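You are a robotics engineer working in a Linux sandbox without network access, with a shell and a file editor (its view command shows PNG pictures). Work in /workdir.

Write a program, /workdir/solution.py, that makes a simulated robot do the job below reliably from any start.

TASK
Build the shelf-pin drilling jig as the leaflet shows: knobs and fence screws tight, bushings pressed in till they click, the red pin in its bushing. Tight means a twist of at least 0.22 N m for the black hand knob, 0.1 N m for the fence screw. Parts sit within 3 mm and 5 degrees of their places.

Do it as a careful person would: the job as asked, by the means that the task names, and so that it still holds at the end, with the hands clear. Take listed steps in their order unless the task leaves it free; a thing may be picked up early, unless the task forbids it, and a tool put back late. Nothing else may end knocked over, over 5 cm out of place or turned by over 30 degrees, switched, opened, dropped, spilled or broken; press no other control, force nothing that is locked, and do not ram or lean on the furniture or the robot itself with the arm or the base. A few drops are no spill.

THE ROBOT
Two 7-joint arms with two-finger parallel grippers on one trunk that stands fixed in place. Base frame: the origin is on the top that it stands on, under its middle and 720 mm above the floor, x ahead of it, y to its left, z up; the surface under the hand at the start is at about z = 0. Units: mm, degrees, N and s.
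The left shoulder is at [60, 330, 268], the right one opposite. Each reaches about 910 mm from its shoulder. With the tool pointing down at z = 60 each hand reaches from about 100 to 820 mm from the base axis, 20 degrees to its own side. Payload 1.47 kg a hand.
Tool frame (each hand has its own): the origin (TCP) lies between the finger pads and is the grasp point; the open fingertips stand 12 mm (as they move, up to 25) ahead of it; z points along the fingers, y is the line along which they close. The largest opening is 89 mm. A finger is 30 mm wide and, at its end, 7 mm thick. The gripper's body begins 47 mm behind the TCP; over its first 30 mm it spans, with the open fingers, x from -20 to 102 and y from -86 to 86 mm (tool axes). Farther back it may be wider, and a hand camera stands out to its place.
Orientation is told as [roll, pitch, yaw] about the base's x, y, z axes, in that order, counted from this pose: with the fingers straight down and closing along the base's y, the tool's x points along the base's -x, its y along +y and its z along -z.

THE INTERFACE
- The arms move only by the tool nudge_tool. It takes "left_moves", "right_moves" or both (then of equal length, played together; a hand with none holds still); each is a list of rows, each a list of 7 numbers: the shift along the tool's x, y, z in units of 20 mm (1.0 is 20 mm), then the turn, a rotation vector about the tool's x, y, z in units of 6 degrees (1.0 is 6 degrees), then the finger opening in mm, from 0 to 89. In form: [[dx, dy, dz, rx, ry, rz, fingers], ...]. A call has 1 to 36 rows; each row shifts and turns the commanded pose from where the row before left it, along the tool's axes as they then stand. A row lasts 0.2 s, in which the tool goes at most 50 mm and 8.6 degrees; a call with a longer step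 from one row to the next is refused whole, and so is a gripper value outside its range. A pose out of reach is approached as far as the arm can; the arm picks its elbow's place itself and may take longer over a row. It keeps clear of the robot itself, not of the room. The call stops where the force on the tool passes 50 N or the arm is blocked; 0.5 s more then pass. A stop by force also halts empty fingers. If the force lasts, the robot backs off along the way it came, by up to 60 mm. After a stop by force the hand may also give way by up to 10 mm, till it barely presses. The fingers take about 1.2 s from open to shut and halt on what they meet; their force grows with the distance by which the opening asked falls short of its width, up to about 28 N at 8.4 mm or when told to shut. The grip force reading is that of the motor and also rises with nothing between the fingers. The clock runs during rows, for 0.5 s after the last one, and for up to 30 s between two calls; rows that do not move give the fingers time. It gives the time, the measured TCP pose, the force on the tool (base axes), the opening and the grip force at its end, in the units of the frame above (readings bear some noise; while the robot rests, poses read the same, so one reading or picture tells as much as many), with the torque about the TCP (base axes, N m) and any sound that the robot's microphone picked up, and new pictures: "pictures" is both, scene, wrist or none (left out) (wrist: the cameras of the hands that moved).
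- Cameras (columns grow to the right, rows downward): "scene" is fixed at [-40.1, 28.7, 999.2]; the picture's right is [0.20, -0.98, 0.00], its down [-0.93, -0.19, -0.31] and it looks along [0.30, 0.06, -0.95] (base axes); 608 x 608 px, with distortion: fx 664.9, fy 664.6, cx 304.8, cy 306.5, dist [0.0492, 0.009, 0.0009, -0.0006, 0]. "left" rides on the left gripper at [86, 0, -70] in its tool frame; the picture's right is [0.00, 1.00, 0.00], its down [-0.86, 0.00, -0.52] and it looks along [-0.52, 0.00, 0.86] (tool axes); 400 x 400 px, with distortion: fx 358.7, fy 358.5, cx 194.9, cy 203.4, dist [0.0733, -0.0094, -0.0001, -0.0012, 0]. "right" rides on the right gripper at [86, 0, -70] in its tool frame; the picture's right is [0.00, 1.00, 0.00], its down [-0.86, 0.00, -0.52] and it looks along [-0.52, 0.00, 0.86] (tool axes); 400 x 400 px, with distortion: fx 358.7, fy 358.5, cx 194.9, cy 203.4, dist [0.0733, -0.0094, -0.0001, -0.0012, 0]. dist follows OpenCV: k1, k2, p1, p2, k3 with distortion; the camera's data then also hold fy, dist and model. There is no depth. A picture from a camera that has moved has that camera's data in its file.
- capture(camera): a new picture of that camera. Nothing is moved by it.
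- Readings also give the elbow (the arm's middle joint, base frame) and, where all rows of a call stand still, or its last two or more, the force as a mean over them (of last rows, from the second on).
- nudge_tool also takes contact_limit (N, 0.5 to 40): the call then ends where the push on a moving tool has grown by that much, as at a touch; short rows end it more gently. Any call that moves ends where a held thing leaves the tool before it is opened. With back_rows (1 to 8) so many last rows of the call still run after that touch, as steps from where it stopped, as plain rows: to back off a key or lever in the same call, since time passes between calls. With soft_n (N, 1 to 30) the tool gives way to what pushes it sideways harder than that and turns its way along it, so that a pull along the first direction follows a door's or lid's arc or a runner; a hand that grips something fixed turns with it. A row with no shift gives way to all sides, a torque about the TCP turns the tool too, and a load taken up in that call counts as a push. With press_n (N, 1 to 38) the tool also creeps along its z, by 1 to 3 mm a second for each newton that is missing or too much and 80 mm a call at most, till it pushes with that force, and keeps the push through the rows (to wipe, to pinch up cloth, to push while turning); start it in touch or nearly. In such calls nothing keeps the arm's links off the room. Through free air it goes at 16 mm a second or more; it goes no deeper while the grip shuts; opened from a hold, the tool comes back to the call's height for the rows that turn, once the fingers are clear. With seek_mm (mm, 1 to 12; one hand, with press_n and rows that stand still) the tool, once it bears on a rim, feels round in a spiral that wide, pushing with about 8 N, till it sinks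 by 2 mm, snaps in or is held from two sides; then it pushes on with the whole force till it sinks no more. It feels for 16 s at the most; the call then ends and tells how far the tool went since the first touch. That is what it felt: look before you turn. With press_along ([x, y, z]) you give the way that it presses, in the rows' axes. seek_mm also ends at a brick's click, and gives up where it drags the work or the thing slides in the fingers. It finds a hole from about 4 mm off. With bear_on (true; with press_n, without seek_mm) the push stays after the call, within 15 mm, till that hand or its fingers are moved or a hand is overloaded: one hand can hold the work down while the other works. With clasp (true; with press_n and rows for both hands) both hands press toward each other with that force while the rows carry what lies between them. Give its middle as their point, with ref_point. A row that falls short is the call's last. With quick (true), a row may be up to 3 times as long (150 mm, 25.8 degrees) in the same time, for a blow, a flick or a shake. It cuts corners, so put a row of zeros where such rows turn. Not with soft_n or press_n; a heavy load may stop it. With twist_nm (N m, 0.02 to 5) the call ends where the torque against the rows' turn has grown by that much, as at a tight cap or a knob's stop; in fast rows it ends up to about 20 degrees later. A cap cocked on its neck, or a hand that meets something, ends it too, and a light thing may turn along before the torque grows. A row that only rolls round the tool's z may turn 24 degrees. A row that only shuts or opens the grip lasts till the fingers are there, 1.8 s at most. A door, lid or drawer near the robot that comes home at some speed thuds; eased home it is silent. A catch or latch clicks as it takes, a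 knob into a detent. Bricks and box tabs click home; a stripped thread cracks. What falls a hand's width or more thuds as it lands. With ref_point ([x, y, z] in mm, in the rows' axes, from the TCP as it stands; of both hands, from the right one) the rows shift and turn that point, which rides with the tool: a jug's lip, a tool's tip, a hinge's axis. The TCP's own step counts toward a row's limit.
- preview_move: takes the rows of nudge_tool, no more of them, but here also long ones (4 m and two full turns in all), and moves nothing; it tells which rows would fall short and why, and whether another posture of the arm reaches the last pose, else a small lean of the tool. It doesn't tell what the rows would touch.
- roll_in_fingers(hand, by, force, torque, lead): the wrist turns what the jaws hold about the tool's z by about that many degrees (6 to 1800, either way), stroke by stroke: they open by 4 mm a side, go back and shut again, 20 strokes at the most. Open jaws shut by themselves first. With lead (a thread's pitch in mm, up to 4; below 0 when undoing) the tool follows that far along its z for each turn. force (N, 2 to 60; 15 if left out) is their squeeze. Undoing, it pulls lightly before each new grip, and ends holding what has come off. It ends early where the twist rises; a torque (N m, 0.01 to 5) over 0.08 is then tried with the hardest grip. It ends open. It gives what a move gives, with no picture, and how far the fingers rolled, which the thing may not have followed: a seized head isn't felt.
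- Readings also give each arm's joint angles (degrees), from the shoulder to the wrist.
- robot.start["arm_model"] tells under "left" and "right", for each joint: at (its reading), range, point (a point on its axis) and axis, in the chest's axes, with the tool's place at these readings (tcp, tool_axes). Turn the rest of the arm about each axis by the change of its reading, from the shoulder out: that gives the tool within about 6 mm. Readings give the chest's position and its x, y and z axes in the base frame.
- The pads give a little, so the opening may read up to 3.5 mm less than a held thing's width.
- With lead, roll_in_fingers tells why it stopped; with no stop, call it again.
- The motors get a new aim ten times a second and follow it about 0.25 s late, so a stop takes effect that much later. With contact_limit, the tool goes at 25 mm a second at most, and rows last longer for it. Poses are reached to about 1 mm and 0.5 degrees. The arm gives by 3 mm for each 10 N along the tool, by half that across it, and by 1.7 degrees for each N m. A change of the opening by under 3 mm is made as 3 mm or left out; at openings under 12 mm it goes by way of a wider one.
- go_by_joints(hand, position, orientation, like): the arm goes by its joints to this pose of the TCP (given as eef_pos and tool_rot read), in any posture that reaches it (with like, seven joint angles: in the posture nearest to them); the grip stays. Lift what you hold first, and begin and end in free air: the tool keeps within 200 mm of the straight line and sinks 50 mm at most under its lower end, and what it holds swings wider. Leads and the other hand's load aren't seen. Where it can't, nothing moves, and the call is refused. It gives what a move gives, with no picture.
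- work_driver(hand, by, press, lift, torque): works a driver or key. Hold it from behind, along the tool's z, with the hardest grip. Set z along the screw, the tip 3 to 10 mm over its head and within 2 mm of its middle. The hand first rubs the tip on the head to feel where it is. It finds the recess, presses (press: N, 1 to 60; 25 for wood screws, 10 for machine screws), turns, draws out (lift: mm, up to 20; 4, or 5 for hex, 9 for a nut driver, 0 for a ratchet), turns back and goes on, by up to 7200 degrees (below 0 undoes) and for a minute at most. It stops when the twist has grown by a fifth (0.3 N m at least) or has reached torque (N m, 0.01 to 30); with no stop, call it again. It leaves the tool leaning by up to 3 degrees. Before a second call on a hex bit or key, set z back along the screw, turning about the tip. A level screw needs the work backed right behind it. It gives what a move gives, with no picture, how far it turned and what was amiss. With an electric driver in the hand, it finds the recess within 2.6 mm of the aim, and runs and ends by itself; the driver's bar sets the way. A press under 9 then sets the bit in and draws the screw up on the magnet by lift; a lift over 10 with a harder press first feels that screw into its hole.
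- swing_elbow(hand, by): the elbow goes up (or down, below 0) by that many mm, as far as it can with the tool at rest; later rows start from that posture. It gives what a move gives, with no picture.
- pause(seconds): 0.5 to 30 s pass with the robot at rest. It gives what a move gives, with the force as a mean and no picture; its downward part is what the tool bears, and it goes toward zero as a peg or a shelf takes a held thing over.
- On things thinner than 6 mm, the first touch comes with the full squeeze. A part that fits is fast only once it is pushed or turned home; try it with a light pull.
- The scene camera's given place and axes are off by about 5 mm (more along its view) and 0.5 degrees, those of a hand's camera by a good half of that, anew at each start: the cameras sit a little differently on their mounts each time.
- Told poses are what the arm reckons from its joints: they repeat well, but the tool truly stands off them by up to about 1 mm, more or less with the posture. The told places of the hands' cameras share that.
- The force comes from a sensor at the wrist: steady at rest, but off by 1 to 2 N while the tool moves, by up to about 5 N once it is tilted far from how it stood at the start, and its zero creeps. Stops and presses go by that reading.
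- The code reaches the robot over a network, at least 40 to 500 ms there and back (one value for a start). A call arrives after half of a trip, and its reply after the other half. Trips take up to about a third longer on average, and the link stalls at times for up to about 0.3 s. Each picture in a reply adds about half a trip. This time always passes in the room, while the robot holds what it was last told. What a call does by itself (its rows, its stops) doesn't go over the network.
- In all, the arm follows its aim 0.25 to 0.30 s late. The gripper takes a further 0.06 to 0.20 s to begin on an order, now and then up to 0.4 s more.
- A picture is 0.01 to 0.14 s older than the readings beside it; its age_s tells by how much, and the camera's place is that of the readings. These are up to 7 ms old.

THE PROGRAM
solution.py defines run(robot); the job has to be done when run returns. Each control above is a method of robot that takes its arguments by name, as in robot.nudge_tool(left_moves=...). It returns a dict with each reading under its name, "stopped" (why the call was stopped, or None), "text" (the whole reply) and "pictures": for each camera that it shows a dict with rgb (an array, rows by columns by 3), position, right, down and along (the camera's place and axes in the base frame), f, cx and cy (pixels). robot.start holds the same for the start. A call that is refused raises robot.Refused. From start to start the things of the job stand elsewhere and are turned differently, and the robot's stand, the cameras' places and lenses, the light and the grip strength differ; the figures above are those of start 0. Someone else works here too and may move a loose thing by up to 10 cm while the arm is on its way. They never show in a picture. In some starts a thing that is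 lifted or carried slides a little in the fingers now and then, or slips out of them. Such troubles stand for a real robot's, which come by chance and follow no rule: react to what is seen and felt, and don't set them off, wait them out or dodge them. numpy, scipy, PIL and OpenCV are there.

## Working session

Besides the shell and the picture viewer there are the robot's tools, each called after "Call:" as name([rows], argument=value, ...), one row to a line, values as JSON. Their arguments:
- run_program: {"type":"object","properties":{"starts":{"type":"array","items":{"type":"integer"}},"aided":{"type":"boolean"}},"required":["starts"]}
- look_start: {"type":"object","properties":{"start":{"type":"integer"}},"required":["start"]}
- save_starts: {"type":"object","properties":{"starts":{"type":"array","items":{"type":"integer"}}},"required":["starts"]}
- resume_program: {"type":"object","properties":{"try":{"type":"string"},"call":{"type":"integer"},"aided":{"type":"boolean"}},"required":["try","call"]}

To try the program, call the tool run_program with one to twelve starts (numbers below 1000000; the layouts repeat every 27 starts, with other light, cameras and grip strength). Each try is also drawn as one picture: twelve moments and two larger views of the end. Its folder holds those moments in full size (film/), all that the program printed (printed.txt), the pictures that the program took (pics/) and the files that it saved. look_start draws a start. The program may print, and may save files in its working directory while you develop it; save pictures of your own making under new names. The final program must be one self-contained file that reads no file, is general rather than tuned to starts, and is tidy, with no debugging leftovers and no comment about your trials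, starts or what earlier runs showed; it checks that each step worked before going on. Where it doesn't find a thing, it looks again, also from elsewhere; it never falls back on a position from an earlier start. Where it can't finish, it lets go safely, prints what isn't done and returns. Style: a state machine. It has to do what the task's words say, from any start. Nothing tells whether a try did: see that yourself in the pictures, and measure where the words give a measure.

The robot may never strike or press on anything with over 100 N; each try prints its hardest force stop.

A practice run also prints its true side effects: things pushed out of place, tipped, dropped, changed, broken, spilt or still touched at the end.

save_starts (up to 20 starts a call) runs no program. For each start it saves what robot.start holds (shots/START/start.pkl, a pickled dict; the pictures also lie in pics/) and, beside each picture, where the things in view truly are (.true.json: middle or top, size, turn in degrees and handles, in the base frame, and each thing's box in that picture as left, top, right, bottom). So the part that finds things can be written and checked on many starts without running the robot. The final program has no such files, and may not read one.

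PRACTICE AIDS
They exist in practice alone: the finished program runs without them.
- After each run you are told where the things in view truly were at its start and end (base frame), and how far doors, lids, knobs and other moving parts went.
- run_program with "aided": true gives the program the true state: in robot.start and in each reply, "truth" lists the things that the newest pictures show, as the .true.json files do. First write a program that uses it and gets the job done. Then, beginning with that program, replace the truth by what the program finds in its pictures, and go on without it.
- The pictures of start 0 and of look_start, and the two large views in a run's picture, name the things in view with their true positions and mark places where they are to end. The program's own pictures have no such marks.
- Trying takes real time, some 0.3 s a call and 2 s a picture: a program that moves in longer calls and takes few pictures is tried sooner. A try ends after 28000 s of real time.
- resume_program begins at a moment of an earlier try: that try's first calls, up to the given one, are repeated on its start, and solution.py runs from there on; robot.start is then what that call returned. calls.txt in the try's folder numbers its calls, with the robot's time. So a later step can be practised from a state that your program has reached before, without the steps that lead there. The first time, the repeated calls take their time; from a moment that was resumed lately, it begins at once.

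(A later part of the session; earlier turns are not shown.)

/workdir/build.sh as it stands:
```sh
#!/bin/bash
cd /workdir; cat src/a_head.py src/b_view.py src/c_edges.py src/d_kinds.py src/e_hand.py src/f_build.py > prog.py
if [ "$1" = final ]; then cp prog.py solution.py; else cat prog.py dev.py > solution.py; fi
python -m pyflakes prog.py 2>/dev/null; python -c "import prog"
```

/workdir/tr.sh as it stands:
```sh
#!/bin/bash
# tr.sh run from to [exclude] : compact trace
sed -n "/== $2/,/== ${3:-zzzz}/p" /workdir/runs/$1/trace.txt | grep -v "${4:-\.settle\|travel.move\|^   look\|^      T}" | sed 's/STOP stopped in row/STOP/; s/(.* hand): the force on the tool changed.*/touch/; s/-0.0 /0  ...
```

Call:
resume_program(try="085_start446", call=737, aided=true)

```text
start 446: the program ran to its end; ended at 1595 s after 55 calls; force stops 0; side effects: sj tool power is still touched; picture: runs/087_start446/film.png
truly, at the start (base frame, mm): jig base middle [270.0, 60.0, 37.0], turned -90.0 degrees; guide bar middle [378.0, 57.0, 9.0], turned -95.0 degrees; jig fence middle [455.0, 54.0, 10.0], turned -95.0 degrees; jig spacer middle [352.0, 242.0, 10.0], turned -87.0 degrees; fender washer middle [267.0, -185.0, 19.0], turned -94.0 degrees; jig spacer middle [367.0, 397.0, 10.0], turned -93.0 degrees; fender washer middle [254.0, -225.0, 29.0], turned -90.0 degrees; index pin middle [306.0, -245.0, 26.0], turned -90.0 degrees; drill bushing middle [254.0, 365.0, 21.0], turned -90.0 degrees; drill bushing middle [254.0, 315.0, 21.0], turned -90.0 degrees; drill bushing middle [254.0, 265.0, 21.0], turned -90.0 degrees; drill bushing middle [306.0, 365.0, 21.0], turned -90.0 degrees; drill bushing middle [306.0, 315.0, 21.0], turned -90.0 degrees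; drill bushing middle [306.0, 265.0, 21.0], turned -90.0 degrees; black hand knob middle [456.0, 188.0, 11.0], turned -88.0 degrees; fence screw middle [306.0, -145.0, 21.0], turned -90.0 degrees
truly, at the end (base frame, mm): jig base middle [272.0, 56.0, 37.0], turned -91.0 degrees; guide bar middle [250.0, 56.0, 47.0], turned -91.0 degrees; jig fence middle [297.0, 56.0, 24.0], turned -91.0 degrees; jig spacer middle [253.0, 182.0, 28.0], turned -148.0 degrees; jig spacer middle [247.0, -69.0, 28.0], turned -94.0 degrees; fender washer middle [247.0, -68.0, 57.0], turned -73.0 degrees; index pin middle [251.0, 136.0, 59.0], turned -91.0 degrees; drill bushing middle [250.0, 72.0, 53.0], turned -90.0 degrees; drill bushing middle [249.0, 8.0, 53.0], turned -91.0 degrees; drill bushing middle [251.0, 104.0, 53.0], turned -93.0 degrees; drill bushing middle [252.0, 136.0, 53.0], turned -92.0 degrees; drill bushing middle [250.0, 40.0, 53.0], turned -90.0 degrees; drill bushing middle [248.0, -24.0, 53.0], turned -93.0 degrees; black hand knob middle [253.0, 182.0, 69.0], turned -131.0 degrees; fence screw middle [295.0, -14.0, 21.0], turned -166.0 degrees; black hand knob middle [247.0, -68.0, 69.0], turned -78.0 degrees
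after driver 0.09 [ 0.5  0.4 -4.9] [  0.3   0.2 -88.9] [(-12, -90.0, 27.0), (128, -167.0, 21.0)]
0 Tz 0.57 Fz 3.0 yaw -90.7 None 
after driver 0.09 [ 0.6  0.1 -5.1] [  0.3  -0.2 -90.9] [(-13, -167.0, 21.0)]
0 Tz -0.02 Fz 3.6 yaw -88.0 None 
1 Tz -0.04 Fz 3.8 yaw -85.1 None [(-13, -167.0, 21.0)]
2 Tz 0.16 Fz 3.6 yaw -81.8 None 
3 Tz 0.19 Fz 3.9 yaw -78.6 None [(-13, -167.0, 21.0)]
4 Tz 0.17 Fz 3.9 yaw -75.8 None 
5 Tz 0.17 Fz 3.6 yaw -72.8 None [(-13, -167.0, 21.0)]
6 Tz 0.17 Fz 3.8 yaw -69.9 click 
7 Tz -0.02 Fz 3.5 yaw -66.9 click [(-13, -168.0, 21.0)]
8 Tz -0.01 Fz 3.5 yaw -64.1 None 
9 Tz -0.01 Fz 3.6 yaw -61.2 None [(-13, -168.0, 21.0)]
10 Tz -0.03 Fz 3.9 yaw -58.3 None 
11 Tz -0.54 Fz 3.6 yaw -56.1 None [(-13, -167.0, 21.0)]
calls 792 t 1594.8 cpu 1
```

```bash
cd /workdir; ./build.sh
```

```text
(no output)
```

Call:
run_program(starts=[459,461,467,470,471,472,473,474,475,476,477,478])

```text
start 459: the program ran to its end; ended at 1353 s after 737 calls; force stops 0; side effects: none; picture: runs/088_start459/film.png
truly, at the start (base frame, mm): jig base middle [270.0, 60.0, 37.0], turned -90.0 degrees; guide bar middle [373.0, 77.0, 9.0], turned -91.0 degrees; jig fence middle [446.0, 43.0, 10.0], turned -82.0 degrees; jig spacer middle [382.0, 282.0, 10.0], turned -81.0 degrees; fender washer middle [254.0, -165.0, 29.0], turned -90.0 degrees; jig spacer middle [350.0, 346.0, 10.0], turned -115.0 degrees; fender washer middle [254.0, -225.0, 29.0], turned -77.0 degrees; index pin middle [306.0, -245.0, 26.0], turned -90.0 degrees; drill bushing middle [254.0, 365.0, 21.0], turned -90.0 degrees; drill bushing middle [254.0, 315.0, 21.0], turned -90.0 degrees; drill bushing middle [254.0, 265.0, 21.0], turned -90.0 degrees; drill bushing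 middle [306.0, 365.0, 21.0], turned -90.0 degrees; drill bushing middle [306.0, 315.0, 21.0], turned -90.0 degrees; drill bushing middle [306.0, 265.0, 21.0], turned -90.0 degrees; black hand knob middle [444.0, 220.0, 11.0], turned -88.0 degrees; fence screw middle [306.0, -145.0, 21.0], turned -90.0 degrees
truly, at the end (base frame, mm): jig base middle [272.0, 67.0, 37.0], turned -95.0 degrees; guide bar middle [250.0, 68.0, 47.0], turned -94.0 degrees; jig fence middle [297.0, 65.0, 24.0], turned -95.0 degrees; jig spacer middle [261.0, 193.0, 28.0], turned -86.0 degrees; fender washer middle [260.0, 193.0, 57.0], turned -76.0 degrees; jig spacer middle [240.0, -56.0, 28.0], turned -30.0 degrees; fender washer middle [241.0, -56.0, 57.0], turned -49.0 degrees; index pin middle [256.0, 148.0, 59.0], turned -96.0 degrees; drill bushing middle [252.0, 84.0, 53.0], turned -95.0 degrees; drill bushing middle [247.0, 20.0, 53.0], turned -95.0 degrees; drill bushing middle [244.0, -11.0, 53.0], turned -93.0 degrees; drill bushing middle [254.0, 116.0, 53.0], turned -95.0 degrees; drill bushing middle [256.0, 148.0, 53.0], turned -95.0 degrees; drill bushing middle [249.0, 52.0, 53.0], turned -95.0 degrees; black hand knob middle [240.0, -55.0, 69.0], turned -130.0 degrees; fence screw middle [292.0, -5.0, 21.0], turned -168.0 degrees
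The jig is built.
calls 737 t 1353.4 cpu 29

start 461: the program ran to its end; ended at 1771 s after 779 calls; force stops 0; side effects: none; picture: runs/088_start461/film.png
truly, at the start (base frame, mm): jig base middle [270.0, 60.0, 37.0], turned -90.0 degrees; guide bar middle [371.0, 55.0, 9.0], turned -89.0 degrees; jig fence middle [445.0, 31.0, 10.0], turned -96.0 degrees; jig spacer middle [373.0, 258.0, 10.0], turned -86.0 degrees; fender washer middle [257.0, -184.0, 19.0], turned -92.0 degrees; jig spacer middle [503.0, 317.0, 10.0], turned -93.0 degrees; fender washer middle [254.0, -225.0, 29.0], turned -90.0 degrees; index pin middle [306.0, -245.0, 26.0], turned -90.0 degrees; drill bushing middle [254.0, 365.0, 21.0], turned -90.0 degrees; drill bushing middle [254.0, 315.0, 21.0], turned -90.0 degrees; drill bushing middle [254.0, 265.0, 21.0], turned -90.0 degrees; drill bushing middle [306.0, 365.0, 21.0], turned -90.0 degrees; drill bushing middle [306.0, 315.0, 21.0], turned -90.0 degrees; drill bushing middle [306.0, 265.0, 21.0], turned -90.0 degrees; black hand knob middle [451.0, 220.0, 11.0], turned -89.0 degrees; fence screw middle [306.0, -145.0, 21.0], turned -90.0 degrees
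truly, at the end (base frame, mm): jig base middle [270.0, 61.0, 37.0], turned -91.0 degrees; guide bar middle [248.0, 61.0, 47.0], turned -91.0 degrees; jig fence middle [295.0, 61.0, 24.0], turned -91.0 degrees; index pin middle [249.0, 141.0, 59.0], turned -90.0 degrees; drill bushing middle [247.0, -19.0, 53.0], turned -90.0 degrees; drill bushing middle [248.0, 77.0, 53.0], turned -91.0 degrees; drill bushing middle [248.0, 109.0, 53.0], turned -91.0 degrees; drill bushing middle [247.0, 13.0, 53.0], turned -90.0 degrees; drill bushing middle [248.0, 45.0, 53.0], turned -91.0 degrees; drill bushing middle [249.0, 141.0, 53.0], turned -90.0 degrees; black hand knob middle [249.0, 186.0, 69.0], turned -123.0 degrees; fence screw middle [294.0, -9.0, 21.0], turned -165.0 degrees; black hand knob middle [246.0, -64.0, 69.0], turned -105.0 degrees; fence screw middle [296.0, 131.0, 21.0], turned -168.0 degrees; pressure bar middle [283.0, 520.0, 15.0], turned -90.0 degrees; chest side middle [114.0, -661.0, 70.0], turned -90.0 degrees
The jig is built.
calls 779 t 1771.1 cpu 38

start 467: the program ran to its end; ended at 1676 s after 819 calls; force stops 0; side effects: none; picture: runs/088_start467/film.png
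truly, at the start (base frame, mm): jig base middle [270.0, 60.0, 37.0], turned -90.0 degrees; guide bar middle [385.0, 32.0, 9.0], turned -90.0 degrees; jig fence middle [440.0, 55.0, 10.0], turned -91.0 degrees; jig spacer middle [424.0, 216.0, 10.0], turned -109.0 degrees; fender washer middle [250.0, -181.0, 24.0], turned -101.0 degrees; jig spacer middle [368.0, 292.0, 10.0], turned -116.0 degrees; fender washer middle [254.0, -225.0, 29.0], turned -90.0 degrees; index pin middle [306.0, -245.0, 26.0], turned -90.0 degrees; drill bushing middle [254.0, 365.0, 21.0], turned -90.0 degrees; drill bushing middle [254.0, 315.0, 21.0], turned -90.0 degrees; drill bushing middle [254.0, 265.0, 21.0], turned -90.0 degrees; drill bushing middle [306.0, 365.0, 21.0], turned -90.0 degrees; drill bushing middle [306.0, 315.0, 21.0], turned -90.0 degrees; drill bushing middle [306.0, 265.0, 21.0], turned -90.0 degrees; black hand knob middle [368.0, 221.0, 11.0], turned -91.0 degrees; fence screw middle [306.0, -145.0, 21.0], turned -90.0 degrees
truly, at the end (base frame, mm): jig base middle [268.0, 65.0, 37.0], turned -92.0 degrees; guide bar middle [246.0, 65.0, 47.0], turned -92.0 degrees; jig fence middle [293.0, 64.0, 24.0], turned -92.0 degrees; index pin middle [249.0, 145.0, 59.0], turned -92.0 degrees; drill bushing middle [243.0, -15.0, 53.0], turned -92.0 degrees; drill bushing middle [248.0, 113.0, 53.0], turned -92.0 degrees; drill bushing middle [247.0, 81.0, 53.0], turned -92.0 degrees; drill bushing middle [244.0, 17.0, 53.0], turned -91.0 degrees; drill bushing middle [246.0, 49.0, 53.0], turned -92.0 degrees; drill bushing middle [249.0, 145.0, 53.0], turned -92.0 degrees; black hand knob middle [250.0, 191.0, 69.0], turned -131.0 degrees; fence screw middle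 [290.0, -6.0, 21.0], turned -169.0 degrees; black hand knob middle [241.0, -59.0, 69.0], turned -106.0 degrees; fence screw middle [295.0, 134.0, 21.0], turned -165.0 degrees; pressure bar middle [283.0, 520.0, 15.0], turned -90.0 degrees; maple strip middle [280.0, 570.0, 16.0], turned -91.0 degrees
start knob 2: the knob does not go in
The jig is built.
calls 819 t 1675.6 cpu 30

start 470: the program ran to its end; ended at 1521 s after 802 calls; force stops 0; side effects: none; picture: runs/088_start470/film.png
truly, at the start (base frame, mm): jig base middle [270.0, 60.0, 37.0], turned -90.0 degrees; guide bar middle [384.0, 47.0, 9.0], turned -91.0 degrees; jig fence middle [440.0, 77.0, 10.0], turned -92.0 degrees; jig spacer middle [365.0, 276.0, 10.0], turned -98.0 degrees; fender washer middle [254.0, -165.0, 29.0], turned -90.0 degrees; jig spacer middle [376.0, 334.0, 10.0], turned -87.0 degrees; fender washer middle [254.0, -225.0, 29.0], turned -90.0 degrees; index pin middle [306.0, -245.0, 26.0], turned -90.0 degrees; drill bushing middle [254.0, 365.0, 21.0], turned -90.0 degrees; drill bushing middle [254.0, 315.0, 21.0], turned -90.0 degrees; drill bushing middle [254.0, 265.0, 21.0], turned -90.0 degrees; drill bushing middle [306.0, 365.0, 21.0], turned -90.0 degrees; drill bushing middle [306.0, 315.0, 21.0], turned -90.0 degrees; drill bushing middle [306.0, 265.0, 21.0], turned -90.0 degrees; black hand knob middle [424.0, 230.0, 11.0], turned -106.0 degrees; fence screw middle [306.0, -145.0, 21.0], turned -90.0 degrees
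truly, at the end (base frame, mm): jig base middle [270.0, 57.0, 37.0], turned -91.0 degrees; guide bar middle [248.0, 57.0, 47.0], turned -91.0 degrees; jig fence middle [294.0, 56.0, 24.0], turned -91.0 degrees; index pin middle [250.0, 137.0, 59.0], turned -91.0 degrees; drill bushing middle [247.0, 9.0, 53.0], turned -91.0 degrees; drill bushing middle [248.0, 41.0, 53.0], turned -91.0 degrees; drill bushing middle [250.0, 137.0, 53.0], turned -93.0 degrees; drill bushing middle [246.0, -23.0, 53.0], turned -91.0 degrees; drill bushing middle [248.0, 73.0, 53.0], turned -91.0 degrees; drill bushing middle [249.0, 105.0, 53.0], turned -91.0 degrees; black hand knob middle [250.0, 182.0, 69.0], turned -145.0 degrees; fence screw middle [296.0, 126.0, 21.0], turned -165.0 degrees; black hand knob middle [244.0, -68.0, 69.0], turned -124.0 degrees; fence screw middle [293.0, -14.0, 21.0], turned -166.0 degrees; pressure bar middle [283.0, 520.0, 15.0], turned -90.0 degrees; maple strip middle [280.0, 570.0, 16.0], turned -91.0 degrees
fit spacer 2: the fingers missed the spacer
The jig is built.
calls 802 t 1521.1 cpu 40

start 471: the program ran to its end; ended at 1623 s after 830 calls; force stops 0; side effects: none; picture: runs/088_start471/film.png
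truly, at the start (base frame, mm): jig base middle [270.0, 60.0, 37.0], turned -90.0 degrees; guide bar middle [367.0, 69.0, 9.0], turned -89.0 degrees; jig fence middle [429.0, 81.0, 10.0], turned -85.0 degrees; jig spacer middle [355.0, 252.0, 10.0], turned -80.0 degrees; fender washer middle [254.0, -180.0, 25.0], turned -86.0 degrees; jig spacer middle [371.0, 389.0, 10.0], turned -104.0 degrees; fender washer middle [254.0, -225.0, 29.0], turned -90.0 degrees; index pin middle [306.0, -245.0, 26.0], turned -90.0 degrees; drill bushing middle [254.0, 365.0, 21.0], turned -90.0 degrees; drill bushing middle [254.0, 315.0, 21.0], turned -90.0 degrees; drill bushing middle [254.0, 265.0, 21.0], turned -90.0 degrees; drill bushing middle [306.0, 365.0, 21.0], turned -90.0 degrees; drill bushing middle [306.0, 315.0, 21.0], turned -90.0 degrees; drill bushing middle [306.0, 265.0, 21.0], turned -90.0 degrees; black hand knob middle [431.0, 265.0, 11.0], turned -76.0 degrees; fence screw middle [306.0, -145.0, 21.0], turned -90.0 degrees
truly, at the end (base frame, mm): jig base middle [269.0, 49.0, 37.0], turned -91.0 degrees; guide bar middle [247.0, 49.0, 47.0], turned -90.0 degrees; jig fence middle [294.0, 50.0, 24.0], turned -91.0 degrees; index pin middle [248.0, 129.0, 59.0], turned -92.0 degrees; drill bushing middle [247.0, 1.0, 53.0], turned -90.0 degrees; drill bushing middle [246.0, -31.0, 53.0], turned -90.0 degrees; drill bushing middle [247.0, 65.0, 53.0], turned -90.0 degrees; drill bushing middle [247.0, 33.0, 53.0], turned -111.0 degrees; drill bushing middle [247.0, 97.0, 53.0], turned -91.0 degrees; drill bushing middle [248.0, 129.0, 53.0], turned -91.0 degrees; black hand knob middle [248.0, 175.0, 69.0], turned -120.0 degrees; fence screw middle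 [295.0, 119.0, 21.0], turned -164.0 degrees; black hand knob middle [246.0, -75.0, 69.0], turned -133.0 degrees; fence screw middle [294.0, -21.0, 21.0], turned -165.0 degrees; pressure bar middle [283.0, 520.0, 15.0], turned -90.0 degrees; maple strip middle [280.0, 570.0, 16.0], turned -91.0 degrees
fit guide bar 1: the fingers do not get round the guide bar
The jig is built.
calls 830 t 1622.5 cpu 44

start 472: the program ran to its end; ended at 1781 s after 915 calls; force stops 1, the hardest at 50 N; side effects: none; picture: runs/088_start472/film.png
truly, at the start (base frame, mm): jig base middle [270.0, 60.0, 37.0], turned -90.0 degrees; guide bar middle [372.0, 91.0, 9.0], turned -93.0 degrees; jig fence middle [439.0, 29.0, 10.0], turned -87.0 degrees; jig spacer middle [443.0, 169.0, 10.0], turned -77.0 degrees; fender washer middle [248.0, -184.0, 19.0], turned -92.0 degrees; jig spacer middle [378.0, 269.0, 10.0], turned -63.0 degrees; fender washer middle [261.0, -240.0, 24.0], turned -87.0 degrees; index pin middle [306.0, -245.0, 26.0], turned -90.0 degrees; drill bushing middle [254.0, 365.0, 21.0], turned -90.0 degrees; drill bushing middle [254.0, 315.0, 21.0], turned -90.0 degrees; drill bushing middle [254.0, 265.0, 21.0], turned -90.0 degrees; drill bushing middle [306.0, 365.0, 21.0], turned -90.0 degrees; drill bushing middle [306.0, 315.0, 21.0], turned -90.0 degrees; drill bushing middle [306.0, 265.0, 21.0], turned -90.0 degrees; black hand knob middle [454.0, 254.0, 11.0], turned -112.0 degrees; fence screw middle [306.0, -145.0, 21.0], turned -90.0 degrees
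truly, at the end (base frame, mm): jig base middle [277.0, 61.0, 37.0], turned -94.0 degrees; guide bar middle [254.0, 62.0, 47.0], turned -94.0 degrees; jig fence middle [301.0, 59.0, 24.0], turned -94.0 degrees; index pin middle [259.0, 142.0, 59.0], turned -93.0 degrees; drill bushing middle [249.0, -17.0, 53.0], turned -93.0 degrees; drill bushing middle [253.0, 46.0, 53.0], turned -94.0 degrees; drill bushing middle [257.0, 110.0, 53.0], turned -93.0 degrees; drill bushing middle [251.0, 15.0, 53.0], turned -93.0 degrees; drill bushing middle [255.0, 78.0, 53.0], turned -94.0 degrees; drill bushing middle [259.0, 142.0, 53.0], turned -96.0 degrees; black hand knob middle [263.0, 188.0, 69.0], turned -158.0 degrees; fence screw middle [297.0, -10.0, 21.0], turned -168.0 degrees; black hand knob middle [246.0, -62.0, 69.0], turned -143.0 degrees; fence screw middle [306.0, 129.0, 21.0], turned -170.0 degrees; pressure bar middle [283.0, 520.0, 15.0], turned -90.0 degrees; maple strip middle [280.0, 570.0, 16.0], turned -91.0 degrees
fit guide bar 1: the guide bar does not go in
The jig is built.
calls 915 t 1780.8 cpu 34

start 473: the program ran to its end; ended at 1905 s after 980 calls; force stops 1, the hardest at 50 N; side effects: none; picture: runs/088_start473/film.png
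truly, at the start (base frame, mm): jig base middle [270.0, 60.0, 37.0], turned -90.0 degrees; guide bar middle [378.0, 57.0, 9.0], turned -95.0 degrees; jig fence middle [455.0, 54.0, 10.0], turned -95.0 degrees; jig spacer middle [352.0, 242.0, 10.0], turned -87.0 degrees; fender washer middle [267.0, -185.0, 19.0], turned -94.0 degrees; jig spacer middle [367.0, 397.0, 10.0], turned -93.0 degrees; fender washer middle [254.0, -225.0, 29.0], turned -90.0 degrees; index pin middle [306.0, -245.0, 26.0], turned -90.0 degrees; drill bushing middle [254.0, 315.0, 21.0], turned -90.0 degrees; drill bushing middle [254.0, 265.0, 21.0], turned -90.0 degrees; drill bushing middle [306.0, 365.0, 21.0], turned -90.0 degrees; drill bushing middle [306.0, 315.0, 21.0], turned -90.0 degrees; drill bushing middle [306.0, 265.0, 21.0], turned -90.0 degrees; black hand knob middle [456.0, 188.0, 11.0], turned -88.0 degrees; fence screw middle [306.0, -145.0, 21.0], turned -90.0 degrees; black hand knob middle [411.0, 265.0, 11.0], turned -48.0 degrees
truly, at the end (base frame, mm): jig base middle [271.0, 57.0, 37.0], turned -90.0 degrees; guide bar middle [250.0, 57.0, 47.0], turned -90.0 degrees; jig fence middle [296.0, 57.0, 24.0], turned -89.0 degrees; index pin middle [249.0, 137.0, 59.0], turned -90.0 degrees; drill bushing middle [249.0, 137.0, 53.0], turned -112.0 degrees; drill bushing middle [250.0, -23.0, 53.0], turned -90.0 degrees; drill bushing middle [250.0, 73.0, 53.0], turned -91.0 degrees; drill bushing middle [249.0, 105.0, 53.0], turned -89.0 degrees; drill bushing middle [250.0, 41.0, 53.0], turned -91.0 degrees; drill bushing middle [250.0, 9.0, 53.0], turned -89.0 degrees; black hand knob middle [248.0, 182.0, 69.0], turned -127.0 degrees; fence screw middle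 [296.0, 127.0, 21.0], turned -166.0 degrees; black hand knob middle [250.0, -68.0, 69.0], turned -97.0 degrees; fence screw middle [297.0, -13.0, 21.0], turned -164.0 degrees; pressure bar middle [283.0, 520.0, 15.0], turned -90.0 degrees; chest side middle [114.0, -661.0, 70.0], turned -90.0 degrees
press in bushing 6: the bushing has slipped from the fingers
press in bushing 6: the fingers missed the bushing
press in bushing 6: the fingers missed the bushing
press in bushing 6: the bushing has slipped from the fingers
put the driver back: the driver does not go into its stand
The jig is built.
calls 980 t 1905.3 cpu 97

start 474: the program ran to its end; ended at 1727 s after 772 calls; force stops 0; side effects: none; picture: runs/088_start474/film.png
truly, at the start (base frame, mm): jig base middle [270.0, 60.0, 37.0], turned -90.0 degrees; guide bar middle [379.0, 64.0, 9.0], turned -85.0 degrees; jig fence middle [436.0, 87.0, 10.0], turned -90.0 degrees; jig spacer middle [377.0, 296.0, 10.0], turned -79.0 degrees; fender washer middle [259.0, -184.0, 19.0], turned -87.0 degrees; jig spacer middle [348.0, 246.0, 10.0], turned -92.0 degrees; fender washer middle [254.0, -225.0, 29.0], turned -90.0 degrees; index pin middle [306.0, -245.0, 26.0], turned -90.0 degrees; drill bushing middle [254.0, 365.0, 21.0], turned -90.0 degrees; drill bushing middle [254.0, 315.0, 21.0], turned -90.0 degrees; drill bushing middle [254.0, 265.0, 21.0], turned -90.0 degrees; drill bushing middle [306.0, 365.0, 21.0], turned -90.0 degrees; drill bushing middle [306.0, 315.0, 21.0], turned -90.0 degrees; drill bushing middle [306.0, 265.0, 21.0], turned -90.0 degrees; black hand knob middle [440.0, 269.0, 11.0], turned -90.0 degrees; fence screw middle [306.0, -145.0, 21.0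], turned -90.0 degrees
truly, at the end (base frame, mm): jig base middle [269.0, 64.0, 37.0], turned -90.0 degrees; guide bar middle [247.0, 64.0, 47.0], turned -90.0 degrees; jig fence middle [294.0, 63.0, 24.0], turned -90.0 degrees; index pin middle [247.0, 144.0, 59.0], turned -91.0 degrees; drill bushing middle [247.0, 144.0, 53.0], turned -90.0 degrees; drill bushing middle [248.0, -16.0, 53.0], turned -90.0 degrees; drill bushing middle [247.0, 80.0, 53.0], turned -92.0 degrees; drill bushing middle [247.0, 16.0, 53.0], turned -90.0 degrees; drill bushing middle [247.0, 112.0, 53.0], turned -91.0 degrees; drill bushing middle [247.0, 48.0, 53.0], turned -90.0 degrees; black hand knob middle [247.0, 189.0, 69.0], turned -133.0 degrees; fence screw middle [294.0, 134.0, 21.0], turned -169.0 degrees; black hand knob middle [247.0, -61.0, 69.0], turned -92.0 degrees; fence screw middle [294.0, -6.0, 21.0], turned -165.0 degrees; pressure bar middle [283.0, 520.0, 15.0], turned -90.0 degrees; maple strip middle [280.0, 570.0, 16.0], turned -91.0 degrees
The jig is built.
calls 772 t 1727.1 cpu 30

start 475: the program ran to its end; ended at 1452 s after 741 calls; force stops 0; side effects: none; picture: runs/088_start475/film.png
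truly, at the start (base frame, mm): jig base middle [270.0, 60.0, 37.0], turned -90.0 degrees; guide bar middle [368.0, 70.0, 9.0], turned -92.0 degrees; jig fence middle [430.0, 29.0, 10.0], turned -88.0 degrees; jig spacer middle [370.0, 295.0, 10.0], turned -105.0 degrees; fender washer middle [254.0, -165.0, 29.0], turned -90.0 degrees; jig spacer middle [370.0, 383.0, 10.0], turned -69.0 degrees; fender washer middle [254.0, -225.0, 29.0], turned -90.0 degrees; index pin middle [306.0, -245.0, 26.0], turned -90.0 degrees; drill bushing middle [254.0, 365.0, 21.0], turned -90.0 degrees; drill bushing middle [254.0, 315.0, 21.0], turned -90.0 degrees; drill bushing middle [254.0, 265.0, 21.0], turned -90.0 degrees; drill bushing middle [306.0, 365.0, 21.0], turned -90.0 degrees; drill bushing middle [306.0, 315.0, 21.0], turned -90.0 degrees; drill bushing middle [306.0, 265.0, 21.0], turned -90.0 degrees; black hand knob middle [431.0, 247.0, 11.0], turned -100.0 degrees; fence screw middle [306.0, -145.0, 21.0], turned -90.0 degrees
truly, at the end (base frame, mm): jig base middle [271.0, 67.0, 37.0], turned -91.0 degrees; guide bar middle [250.0, 67.0, 47.0], turned -91.0 degrees; jig fence middle [296.0, 67.0, 24.0], turned -91.0 degrees; index pin middle [251.0, 147.0, 59.0], turned -92.0 degrees; drill bushing middle [250.0, 115.0, 53.0], turned -91.0 degrees; drill bushing middle [249.0, 51.0, 53.0], turned -92.0 degrees; drill bushing middle [248.0, -13.0, 53.0], turned -92.0 degrees; drill bushing middle [249.0, 19.0, 53.0], turned -92.0 degrees; drill bushing middle [250.0, 83.0, 53.0], turned -90.0 degrees; drill bushing middle [251.0, 147.0, 53.0], turned -90.0 degrees; black hand knob middle [247.0, -57.0, 69.0], turned 162.0 degrees; fence screw middle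 [295.0, -3.0, 21.0], turned -165.0 degrees; black hand knob middle [252.0, 193.0, 69.0], turned -136.0 degrees; fence screw middle [298.0, 137.0, 21.0], turned -167.0 degrees; pressure bar middle [283.0, 520.0, 15.0], turned -90.0 degrees; maple strip middle [280.0, 570.0, 16.0], turned -91.0 degrees
The jig is built.
calls 741 t 1452.3 cpu 29

start 476: the program ran to its end; ended at 1463 s after 780 calls; force stops 0; side effects: none; picture: runs/088_start476/film.png
truly, at the start (base frame, mm): jig base middle [270.0, 60.0, 37.0], turned -90.0 degrees; guide bar middle [366.0, 76.0, 9.0], turned -89.0 degrees; jig fence middle [425.0, 119.0, 10.0], turned -98.0 degrees; jig spacer middle [369.0, 271.0, 10.0], turned -74.0 degrees; fender washer middle [252.0, -182.0, 24.0], turned -83.0 degrees; jig spacer middle [354.0, 370.0, 10.0], turned -74.0 degrees; fender washer middle [269.0, -222.0, 24.0], turned -89.0 degrees; index pin middle [306.0, -245.0, 26.0], turned -90.0 degrees; drill bushing middle [254.0, 365.0, 21.0], turned -90.0 degrees; drill bushing middle [254.0, 315.0, 21.0], turned -90.0 degrees; drill bushing middle [254.0, 265.0, 21.0], turned -90.0 degrees; drill bushing middle [306.0, 365.0, 21.0], turned -90.0 degrees; drill bushing middle [306.0, 315.0, 21.0], turned -90.0 degrees; drill bushing middle [306.0, 265.0, 21.0], turned -90.0 degrees; black hand knob middle [465.0, 287.0, 11.0], turned -91.0 degrees; fence screw middle [306.0, -145.0, 21.0], turned -90.0 degrees
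truly, at the end (base frame, mm): jig base middle [265.0, 65.0, 37.0], turned -91.0 degrees; guide bar middle [243.0, 65.0, 47.0], turned -91.0 degrees; jig fence middle [290.0, 65.0, 24.0], turned -91.0 degrees; index pin middle [245.0, 145.0, 59.0], turned -92.0 degrees; drill bushing middle [242.0, -15.0, 53.0], turned -91.0 degrees; drill bushing middle [245.0, 145.0, 53.0], turned -91.0 degrees; drill bushing middle [243.0, 49.0, 53.0], turned -91.0 degrees; drill bushing middle [242.0, 17.0, 53.0], turned -91.0 degrees; drill bushing middle [243.0, 81.0, 53.0], turned -90.0 degrees; drill bushing middle [244.0, 113.0, 53.0], turned -91.0 degrees; black hand knob middle [245.0, 191.0, 69.0], turned -132.0 degrees; fence screw middle [291.0, 135.0, 21.0], turned -164.0 degrees; black hand knob middle [240.0, -59.0, 69.0], turned -94.0 degrees; fence screw middle [288.0, -5.0, 21.0], turned -166.0 degrees; pressure bar middle [283.0, 520.0, 15.0], turned -90.0 degrees; maple strip middle [280.0, 570.0, 16.0], turned -91.0 degrees
The jig is built.
calls 780 t 1463.2 cpu 31

start 477: the program ran to its end; ended at 1616 s after 803 calls; force stops 0; side effects: none; picture: runs/088_start477/film.png
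truly, at the start (base frame, mm): jig base middle [270.0, 60.0, 37.0], turned -90.0 degrees; guide bar middle [374.0, 89.0, 9.0], turned -92.0 degrees; jig fence middle [464.0, 99.0, 10.0], turned -95.0 degrees; jig spacer middle [353.0, 278.0, 10.0], turned -93.0 degrees; jig spacer middle [349.0, 345.0, 10.0], turned -69.0 degrees; index pin middle [306.0, -245.0, 26.0], turned -90.0 degrees; drill bushing middle [254.0, 365.0, 21.0], turned -90.0 degrees; drill bushing middle [254.0, 315.0, 21.0], turned -90.0 degrees; drill bushing middle [254.0, 265.0, 21.0], turned -90.0 degrees; drill bushing middle [306.0, 365.0, 21.0], turned -90.0 degrees; drill bushing middle [306.0, 315.0, 21.0], turned -90.0 degrees; drill bushing middle [306.0, 265.0, 21.0], turned -90.0 degrees; black hand knob middle [407.0, 287.0, 11.0], turned -93.0 degrees; fence screw middle [306.0, -145.0, 21.0], turned -90.0 degrees; black hand knob middle [465.0, 383.0, 11.0], turned -44.0 degrees; fence screw middle [306.0, -195.0, 21.0], turned -90.0 degrees
truly, at the end (base frame, mm): jig base middle [273.0, 64.0, 37.0], turned -91.0 degrees; guide bar middle [252.0, 64.0, 47.0], turned -92.0 degrees; jig fence middle [298.0, 63.0, 24.0], turned -92.0 degrees; jig spacer middle [254.0, 190.0, 28.0], turned -85.0 degrees; fender washer middle [254.0, 189.0, 57.0], turned -74.0 degrees; jig spacer middle [248.0, -61.0, 28.0], turned 19.0 degrees; fender washer middle [248.0, -61.0, 57.0], turned -74.0 degrees; index pin middle [254.0, 144.0, 59.0], turned -91.0 degrees; drill bushing middle [249.0, -16.0, 53.0], turned -92.0 degrees; drill bushing middle [250.0, 16.0, 53.0], turned -89.0 degrees; drill bushing middle [254.0, 144.0, 53.0], turned -91.0 degrees; drill bushing middle [251.0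, 48.0, 53.0], turned -88.0 degrees; drill bushing middle [252.0, 80.0, 53.0], turned -92.0 degrees; drill bushing middle [253.0, 112.0, 53.0], turned -94.0 degrees; black hand knob middle [254.0, 190.0, 69.0], turned -132.0 degrees; fence screw middle [300.0, 133.0, 21.0], turned -167.0 degrees
fit spacer 2: the fingers missed the spacer
The jig is built.
calls 803 t 1615.8 cpu 41

start 478: the program ran to its end; ended at 1399 s after 740 calls; force stops 0; side effects: none; picture: runs/088_start478/film.png
truly, at the start (base frame, mm): jig base middle [270.0, 60.0, 37.0], turned -90.0 degrees; guide bar middle [385.0, 40.0, 9.0], turned -91.0 degrees; jig fence middle [443.0, -9.0, 10.0], turned -90.0 degrees; jig spacer middle [396.0, 225.0, 10.0], turned -107.0 degrees; jig spacer middle [371.0, 283.0, 10.0], turned -76.0 degrees; drill bushing middle [254.0, 365.0, 21.0], turned -90.0 degrees; drill bushing middle [254.0, 315.0, 21.0], turned -90.0 degrees; drill bushing middle [254.0, 265.0, 21.0], turned -90.0 degrees; drill bushing middle [306.0, 365.0, 21.0], turned -90.0 degrees; drill bushing middle [306.0, 315.0, 21.0], turned -90.0 degrees; drill bushing middle [306.0, 265.0, 21.0], turned -90.0 degrees; black hand knob middle [445.0, 290.0, 11.0], turned -99.0 degrees; fence screw middle [306.0, -145.0, 21.0], turned -90.0 degrees; black hand knob middle [394.0, 390.0, 11.0], turned -33.0 degrees; fence screw middle [306.0, -195.0, 21.0], turned -90.0 degrees; pressure bar middle [283.0, 520.0, 15.0], turned -90.0 degrees
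truly, at the end (base frame, mm): jig base middle [261.0, 50.0, 37.0], turned -94.0 degrees; guide bar middle [239.0, 51.0, 47.0], turned -94.0 degrees; jig fence middle [286.0, 48.0, 24.0], turned -94.0 degrees; jig spacer middle [249.0, 175.0, 28.0], turned -111.0 degrees; fender washer middle [248.0, 176.0, 57.0], turned -67.0 degrees; fender washer middle [229.0, -74.0, 57.0], turned -76.0 degrees; index pin middle [245.0, 131.0, 59.0], turned -94.0 degrees; drill bushing middle [240.0, 67.0, 53.0], turned -95.0 degrees; drill bushing middle [233.0, -29.0, 53.0], turned -94.0 degrees; drill bushing middle [235.0, 3.0, 53.0], turned -92.0 degrees; drill bushing middle [245.0, 131.0, 53.0], turned -94.0 degrees; drill bushing middle [237.0, 35.0, 53.0], turned -92.0 degrees; drill bushing middle [242.0, 99.0, 53.0], turned -94.0 degrees; black hand knob middle [249.0, 176.0, 69.0], turned 155.0 degrees; fence screw middle [291.0, 117.0, 21.0], turned -169.0 degrees; black hand knob middle [229.0, -73.0, 69.0], turned -81.0 degrees
The jig is built.
calls 740 t 1398.6 cpu 35
```

```bash
cd /workdir; grep -n "STOP" runs/088_start47[23]/trace.txt runs/085_start4{47,55}/trace.txt | grep -v "as much as was asked\|twist has grown\|torque against\|left the tool" | cut -c1-260 | head; W=160 ./tr.sh 088_start473 "put the driver back" "withdraw" | head -60
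```

```text
runs/088_start472/trace.txt:626:#497 928 l screw_down.roll [248.8 185.5 94.6] [0.0 0.1 -178.2] F[0.6 0.1 0.7] Tz-0.09 w 34.3 J[29 10 9]  STOP stopped in row 7 (left hand): the torque grew by the amount asked; the commanded pose is now the measured one
runs/088_start472/trace.txt:715:#581 1082 r screw_down.roll [247.5 -63.5 95.2] [0.1 -0.1 -84.9] F[-0.9 -0.2 2.0] Tz-0.06 w 34.3 J[44 11 4]  STOP stopped in row 7 (right hand): the torque grew by the amount asked; the commanded pose is now the measured one
runs/088_start472/trace.txt:771:#629 1163 l insert.seek [246.8 -19.1 85.5] [-0.3 0.2 -90.4] F[0.3 0.0 0.4] Tz0.01 w 18.0 J[58 4 0]  STOP stopped in row 2 (left hand): it sank and bears again, or is held from two sides; the commanded pose is now the measured on
runs/088_start472/trace.txt:919:#743 1387 l press.slide [249.1 108.2 89.6] [-0.1 0.0 -90.7] F[-0.2 0.4 1.1] Tz0.00 w 0.0 J[68 -20 -12] snap STOP stopped in row 14 (left hand): the force on the tool passed its limit at 50 N (the readings are from after the stop
runs/088_start473/trace.txt:453:#341 646 l screw_down.roll [246.3 183.1 94.8] [0.0 0.1 -176.6] F[-0.8 0.2 1.1] Tz0.01 w 34.4 J[32 8 7]  STOP stopped in row 7 (left hand): the torque grew by the amount asked; the commanded pose is now the measured one
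runs/088_start473/trace.txt:541:#424 790 r screw_down.roll [246.7 -67.0 95.1] [0.0 0.4 -91.2] F[0.2 -0.8 1.0] Tz-0.11 w 34.0 J[46 8 4]  STOP stopped in row 7 (right hand): the torque grew by the amount asked; the commanded pose is now the measured one
runs/088_start473/trace.txt:595:#470 867 l insert.seek [246.9 -21.9 85.5] [0.0 -0.1 -90.0] F[-0.9 0.3 2.2] Tz-0.01 w 18.0 J[66 -4 0]  STOP stopped in row 2 (left hand): it sank and bears again, or is held from two sides; the commanded pose is now the measured 
runs/088_start473/trace.txt:638:#504 929 l press.slide [246.5 8.8 89.8] [-0.1 0.3 -89.5] F[-0.8 0.4 1.9] Tz-0.01 w 0.0 J[30 30 4] snap STOP stopped in row 14 (left hand): the force on the tool passed its limit at 50 N (the readings are from after the stop); th
runs/088_start473/trace.txt:703:#552 1023 l insert.seek [249.7 72.7 91.8] [0.2 0.2 -89.5] F[-0.8 0.0 2.2] Tz-0.01 w 18.0 J[75 -23 -10]  STOP stopped in row 2 (left hand): it sank and bears again, or is held from two sides; the commanded pose is now the measure
runs/085_start447/trace.txt:607:#463 843 l screw_down.roll [248.9 184.3 95.2] [-0.1 0.1 179.9] F[-0.5 -1.5 -0.3] Tz-0.10 w 34.3 J[32 7 6]  STOP stopped in row 7 (left hand): the torque grew by the amount asked; the commanded pose is now the measured one
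== put the driver back call 944 t 1849.7
   fit held [177] [402.36 -200.71 -4.91 324.64] d [0.22 -0.02 0.69] 1.00
   fit held [177] [402.35 -200.71 -4.93 324.64] d [0.21 -0.02 0.67] 1.00
   fit held [177] [402.12 -200.69 -5.43 315.50] d [-0.02 0.00 0.17] 0.52
   fit held [177] [402.40 -200.34 -4.90 325.07] d [0.27 0.35 0.70] 1.00
   fit held [177] [402.96 -198.28 -4.95 325.07] d [0.82 2.41 0.65] 0.38
#947 1854 r settle.move [404.5 -202.7 276.2] y-95.3 F[-0.4 -0.9 -3.8] Tz-0.04 w 42.0 J[28 -6 -3]  
#952 1862 r insert.slide [404.3 -201.9 264.1] y-95.3 F[-0.2 -0.5 -3.4] Tz-0.05 w 42.0 J[28 -6 -2]  STOP 18 touch
#953 1863 r insert.slide [404.3 -202.8 267.9] y-95.3 F[-0.2 -0.7 -3.8] Tz-0.05 w 42.0 J[28 -6 -3]  
#954 1864 r settle.move [405.1 -203.2 268.1] y-95.3 F[-0.6 -0.7 -3.7] Tz-0.05 w 42.0 J[28 -6 -3]  
#959 1870 r insert.slide [405.5 -203.2 265.8] y-95.3 F[-0.2 -0.6 -3.1] Tz-0.04 w 42.0 J[28 -6 -3]  STOP 7 touch
#960 1870 r insert.slide [405.4 -202.2 268.6] y-95.3 F[-0.2 -0.6 -3.8] Tz-0.04 w 42.0 J[28 -6 -3]  
#961 1872 r settle.move [404.5 -202.9 268.9] y-95.3 F[-0.4 -0.9 -3.9] Tz-0.05 w 42.0 J[28 -7 -2]  
#966 1878 r insert.slide [402.9 -202.6 262.1] y-95.4 F[-0.1 0.5 -3.6] Tz-0.04 w 42.0 J[28 -6 -2]  STOP 10 touch
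#967 1881 r insert.slide [402.6 -202.9 238.3] [0.8 1.0 -95.3] F[0.9 1.4 -2.6] Tz-0.04 w 42.0 J[28 -7 -2]  STOP 11 touch
!! put the driver back Trouble('the driver does not go into its stand')
== put the driver back call 967 t 1880.7
   fit held [178] [403.26 -200.36 -4.93 323.01] d [0.13 -0.01 0.77] 1.00
   fit held [178] [403.24 -200.36 -5.01 323.01] d [0.12 -0.01 0.69] 1.00
   fit held [178] [402.88 -200.32 -5.61 312.83] d [-0.24 0.02 0.09] 0.48
   fit held [178] [403.31 -199.99 -4.94 323.42] d [0.19 0.36 0.75] 1.00
   fit held [178] [403.23 -198.33 -6.11 323.42] d [0.11 2.01 -0.41] 0.33
#970 1884 r settle.move [405.6 -202.2 275.2] [-0.7 -1.3 -95.4] F[-0.2 -0.6 -3.6] Tz-0.04 w 42.0 J[27 -6 -3]  
#975 1893 r insert.slide [402.8 -203.1 260.6] y-95.3 F[-0.3 0.5 -3.3] Tz-0.05 w 42.0 J[27 -6 -2]  STOP 21 touch
#976 1898 r insert.slide [404.5 -203.2 201.9] [0.2 0.7 -95.3] F[0 2.1 -3.3] Tz-0.04 w 42.0 J[27 -7 -2]  STOP 22 touch
#977 1899 r let_go.grip [404.4 -204.0 201.9] y-95.3 Tz-0.05 w 69.6 J[27 -6 -2]  
#978 1901 r let_go.slide [403.6 -203.5 222.2] y-95.3 Tz-0.05 w 69.6 J[27 -6 -2]  
#979 1902 r let_go.slide [403.5 -203.7 320.0] y-95.3 Tz-0.05 w 69.6 J[27 -6 -2]  
== withdraw call 979 t 1902.2
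```

```bash
cd /workdir; W=170 ./tr.sh 088_start473 "press in bushing 6" "fit pin" "find (guide|fence|pin|screw|driver|base)|unwind|sight_jig" | head -100
```

```text
== press in bushing 6 call 588 t 1087.2
#589 1090 l travel.move [253.7 364.7 159.1] y-90.1 F[-0.7 -0.5 1.1] w 28.8 J[7 -18 -16]  
#590 1091 l swing_out.take_posture [253.7 364.8 159.4] y-90.0 F[-0.8 -0.2 1.1] w 28.8 J[24 -33 -31]  
#591 1092 l travel.move [253.4 364.1 159.5] y-90.1 F[-0.7 -0.3 1.1] w 28.8 J[24 -33 -31]  
   look 86
#593 1094 l travel.move [254.4 363.3 108.1] y-90.1 F[-0.7 -0.3 1.0] w 28.8 J[22 -40 -39]  
   look 87
   find bushing [86, 87] [253.8 364.2 0 33.0] 0.97*1.00
#595 1096 l settle.move [254.4 365.4 68.0] y-90.1 F[-0.9 -0.5 1.1] w 28.8 J[20 -46 -46]  
#596 1097 l pinch.settle [254.5 365.4 68.2] y-90.1 F[-0.8 -0.5 1.0] w 28.8 J[20 -46 -46]  
#597 1098 l pinch.settle [253.3 365.7 67.9] y-90.1 F[-0.8 -0.2 1.1] w 28.8 J[20 -46 -46]  
#598 1099 l pinch.settle [253.6 365.2 68.2] y-89.8 F[-0.6 0.1 1.3] w 28.8 J[20 -46 -46]  
#599 1101 l pinch.slide [253.3 365.1 51.8] y-89.8 F[-0.8 -0.4 1.0] w 28.8 J[21 -50 -49]  
#600 1103 l pinch.grip [253.3 365.1 51.9] y-89.8 F[-0.4 -0.4 1.4] w 18.0 J[21 -50 -49]  
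#601 1105 l lift.slide [253.9 364.9 77.6] y-89.8 F[-0.7 -0.4 1.1] w 18.0 J[20 -44 -44]  
#602 1106 l travel.move [253.1 326.9 160.3] y-89.8 F[-0.6 0.3 1.3] w 0 J[29 -27 -26]  STOP 5 (left hand): the held thing left the tool; the commanded pose is now the meas
!! press in bushing 6 Trouble('the bushing has slipped from the fingers')
#603 1109 l travel.move [299.7 541.5 319.6] y-89.9 F[-0.6 -0.3 1.1] w 0 J[34 -46 -38]  
#604 1111 l unwind.take_posture [299.6 541.6 319.4] y-89.9 F[-0.7 -0.5 1.5] w 0 J[10 -36 -23]  
#605 1114 l travel.move [330.1 180.3 320.5] y-89.8 F[-0.8 -0.5 1.4] w 88.8 J[22 5 3]  
   look 88
#607 1122 l travel.move [300.6 395.9 320.3] y-89.8 F[-0.8 -0.4 1.4] w 88.8 J[12 -17 -13]  
   look 89
#609 1125 l travel.move [350.5 476.1 320.3] y-90.3 F[-0.7 -0.3 1.3] w 88.8 J[14 -30 -17]  
   look 90
#611 1127 l travel.move [401.1 396.9 320.3] y-90.2 F[-1.1 -0.1 1.6] w 88.8 J[18 -22 -10]  
   look 91
#613 1130 l travel.move [401.4 186.1 319.8] y-90.0 w 88.8 J[27 -3 -1]  
   look 92
#615 1131 l travel.move [331.4 186.7 319.7] y-90.0 F[-0.7 -0.8 1.2] w 88.8 J[29 -1 -0]  
   look 93
#617 1135 l travel.move [149.8 150.5 319.4] y-180.0 F[-0.6 -0.5 1.1] w 88.8 J[62 1 1]  
   look 94
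#619 1139 l travel.move [266.6 405.5 319.6] y-159.9 F[-0.6 -0.5 1.2] w 88.8 J[47 -32 -31]  
   look 95
#621 1142 l travel.move [59.6 550.8 318.9] y-90.1 F[-0.9 -0.6 1.5] w 88.8 J[7 -32 -40]  
   look 96
#623 1145 l travel.move [300.4 541.1 319.4] y-90.0 F[-1.1 -0.4 1.5] w 88.8 J[33 -45 -36]  
#624 1146 l unwind.take_posture [300.3 540.7 319.4] y-90.0 F[-0.5 -0.6 1.3] w 88.8 J[10 -36 -23]  
#625 1148 r travel.move [333.9 -383.2 320.7] y-89.9 w 88.8 J[15 -18 -12]  
   look 97
#627 1151 r travel.move [282.9 -164.1 319.7] y-89.9 w 88.8 J[25 8 5]  
   look 98
#629 1153 r travel.move [383.4 -133.0 319.9] y-89.9 w 88.8 J[22 8 2]  
   look 99
#631 1157 r travel.move [150.3 -148.4 319.7] y179.7 w 88.8 J[11 25 24]  
   look 100
#633 1160 r travel.move [267.4 -404.3 320.5] y159.9 w 88.8 J[-4 -9 -7]  
   look 101
#635 1164 r travel.move [60.9 -549.1 321.2] y90.0 w 88.8 J[-40 -26 -23]  
   look 102
   find fence [92, 93] [455.4 51.8 -4.3 20.0] 0.99*0.59 [492.9 2.4 -1.3 20.0] 0.51*0.71 [228.1 49.2 1.1 20.0] 0.98*0.27 [319.0 11.6 1.2 20.0] 0.52*0.27
   find bushing [89, 90, 91, 92, 93] [263.6 364.9 0 33.0] 0.47*0.82
   find pin [98, 99] [304.7 -245.5 0 49.0] 0.83*0.91
   find screw [98, 99] [305.4 -195.8 0 38.0] 0.91*0.74 [305.6 -145.8 0 38.0] 0.86*0.79 [254.2 -223.5 0 38.0] 0.67*0.68 [257.2 -164.3 0 38.0] 0.55*0.50 [424.1 -289.2 0 38.
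   find driver [98, 99] [402.9 -203.1 -0.1 226.0] 0.93*0.92
   find bushing [89, 90, 91, 92, 93, 94, 95, 96, 97, 98, 99, 100, 101, 102] [263.5 365.5 0 33.0] 0.43*0.78
   fallen bushing  [513.5 307.7 8.3] head 125 tilt 80 q 0.62
   fallen bushing  [262.4 364.0 20.5] head 0 tilt 0 q 0.55
   fallen bushing  [91.5 -381.2 8.3] head 38 tilt 80 q 0.63
   fallen bushing  [496.4 -82.7 8.3] head 275 tilt 80 q 0.58
   fallen bushing  [108.1 -298.4 8.3] head 131 tilt 80 q 0.55
== press in bushing 6 call 636 t 1163.9
#637 1178 r travel.move [168.2 -502.7 320.2] y121.8 w 60.0 J[-24 -18 -16]  
#638 1179 r swing_out.take_posture [168.3 -502.7 320.1] y121.7 w 60.0 J[10 -30 -30]  
#639 1181 r travel.move [167.8 -503.0 189.5] y121.7 w 60.0 J[4 -44 -44]  
#640 1183 r reach_in.swing [124.5 -432.2 93.7] [0.3 -24.2 121.6] Tz-0.03 w 60.0 J[1 -66 -46]  
#641 1189 r fetch.reach_in [109.5 -408.7 29.5] [0.3 -24.1 121.6] Tz-0.06 w 60.0 J[-7 -82 -63]  
#642 1190 r reach_in.grip [109.6 -408.8 29.6] [0.3 -24.1 121.6] Tz-0.03 w 0 J[-7 -82 -63]  
!! press in bushing 6 Trouble('the fingers missed the bushing')
#643 1192 r free_hands.grip [109.6 -408.8 29.6] [0.3 -24.1 121.6] Tz-0.04 w 10.0 J[-7 -82 -63]  
#644 1194 r stand_up.swing [146.2 -466.7 185.6] [0.3 -24.0 121.6] Tz-0.04 w 10.0 J[11 -54 -32]  
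#645 1196 r stand_up.swing [146.3 -467.8 184.9] y121.4 w 10.0 J[-1 -38 -39]  
#646 1202 r travel.move [300.6 -537.8 319.8] y-90.0 w 10.0 J[68 -41 -55]  
#647 1204 r unwind.take_posture [301.0 -537.5 319.6] y-89.8 w 10.0 J[10 -35 -23]  
#648 1207 l travel.move [330.2 181.0 320.3] y-89.9 F[-0.4 -0.5 1.3] w 88.8 J[22 5 3]  
   look 103
#650 1216 l travel.move [278.3 423.5 320.3] y-89.9 F[-0.7 -0.7 1.3] w 88.8 J[12 -21 -16]  
   look 104
#652 1218 l travel.move [328.7 503.5 319.8] y-90.0 F[-0.5 -0.7 1.0] w 88.8 J[14 -33 -20]  
   look 105
#654 1220 l travel.move [378.7 423.4 320.1] y-90.0 F[-0.4 -0.8 1.4] w 88.8 J[19 -27 -14]  
   look 106
#656 1223 l travel.move [378.9 213.0 320.2] y-90.0 F[-0.6 -0.3 1.3] w 88.8 J[27 -5 -2]  
   look 107
#658 1225 l travel.move [308.5 213.8 319.7] y-90.0 F[-0.7 -0.2 1.2] w 88.8 J[29 -2 -2]  
   look 108
#660 1229 l travel.move [150.2 152.0 320.2] y-179.9 F[-0.6 -0.4 1.3] w 88.8 J[63 -0 0]  
   look 109
#662 1232 l travel.move [268.1 405.2 319.5] y-160.5 F[-0.4 -0.6 1.1] w 88.8 J[48 -32 -31]  
   look 110
#664 1235 l travel.move [60.1 550.5 319.1] y-89.9 F[-0.3 -0.2 1.2] w 88.8 J[8 -32 -40]  
   look 111
#666 1238 l travel.move [300.5 540.7 320.3] y-89.9 F[-0.6 -0.4 1.4] w 88.8 J[34 -45 -37]  
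#667 1240 l unwind.take_posture [300.2 540.5 320.2] y-90.0 F[-0.4 -0.6 1.2] w 88.8 J[10 -36 -23]  
#668 1242 r travel.move [312.4 -356.2 319.8] y-90.2 w 88.3 J[14 -13 -9]  
   look 112
#670 1245 r travel.move [260.6 -136.7 319.9] y-90.2 w 88.3 J[24 14 9]  
   look 113
#672 1247 r travel.move [362.1 -106.4 319.7] y-90.2 w 88.3 J[20 13 5]  
```

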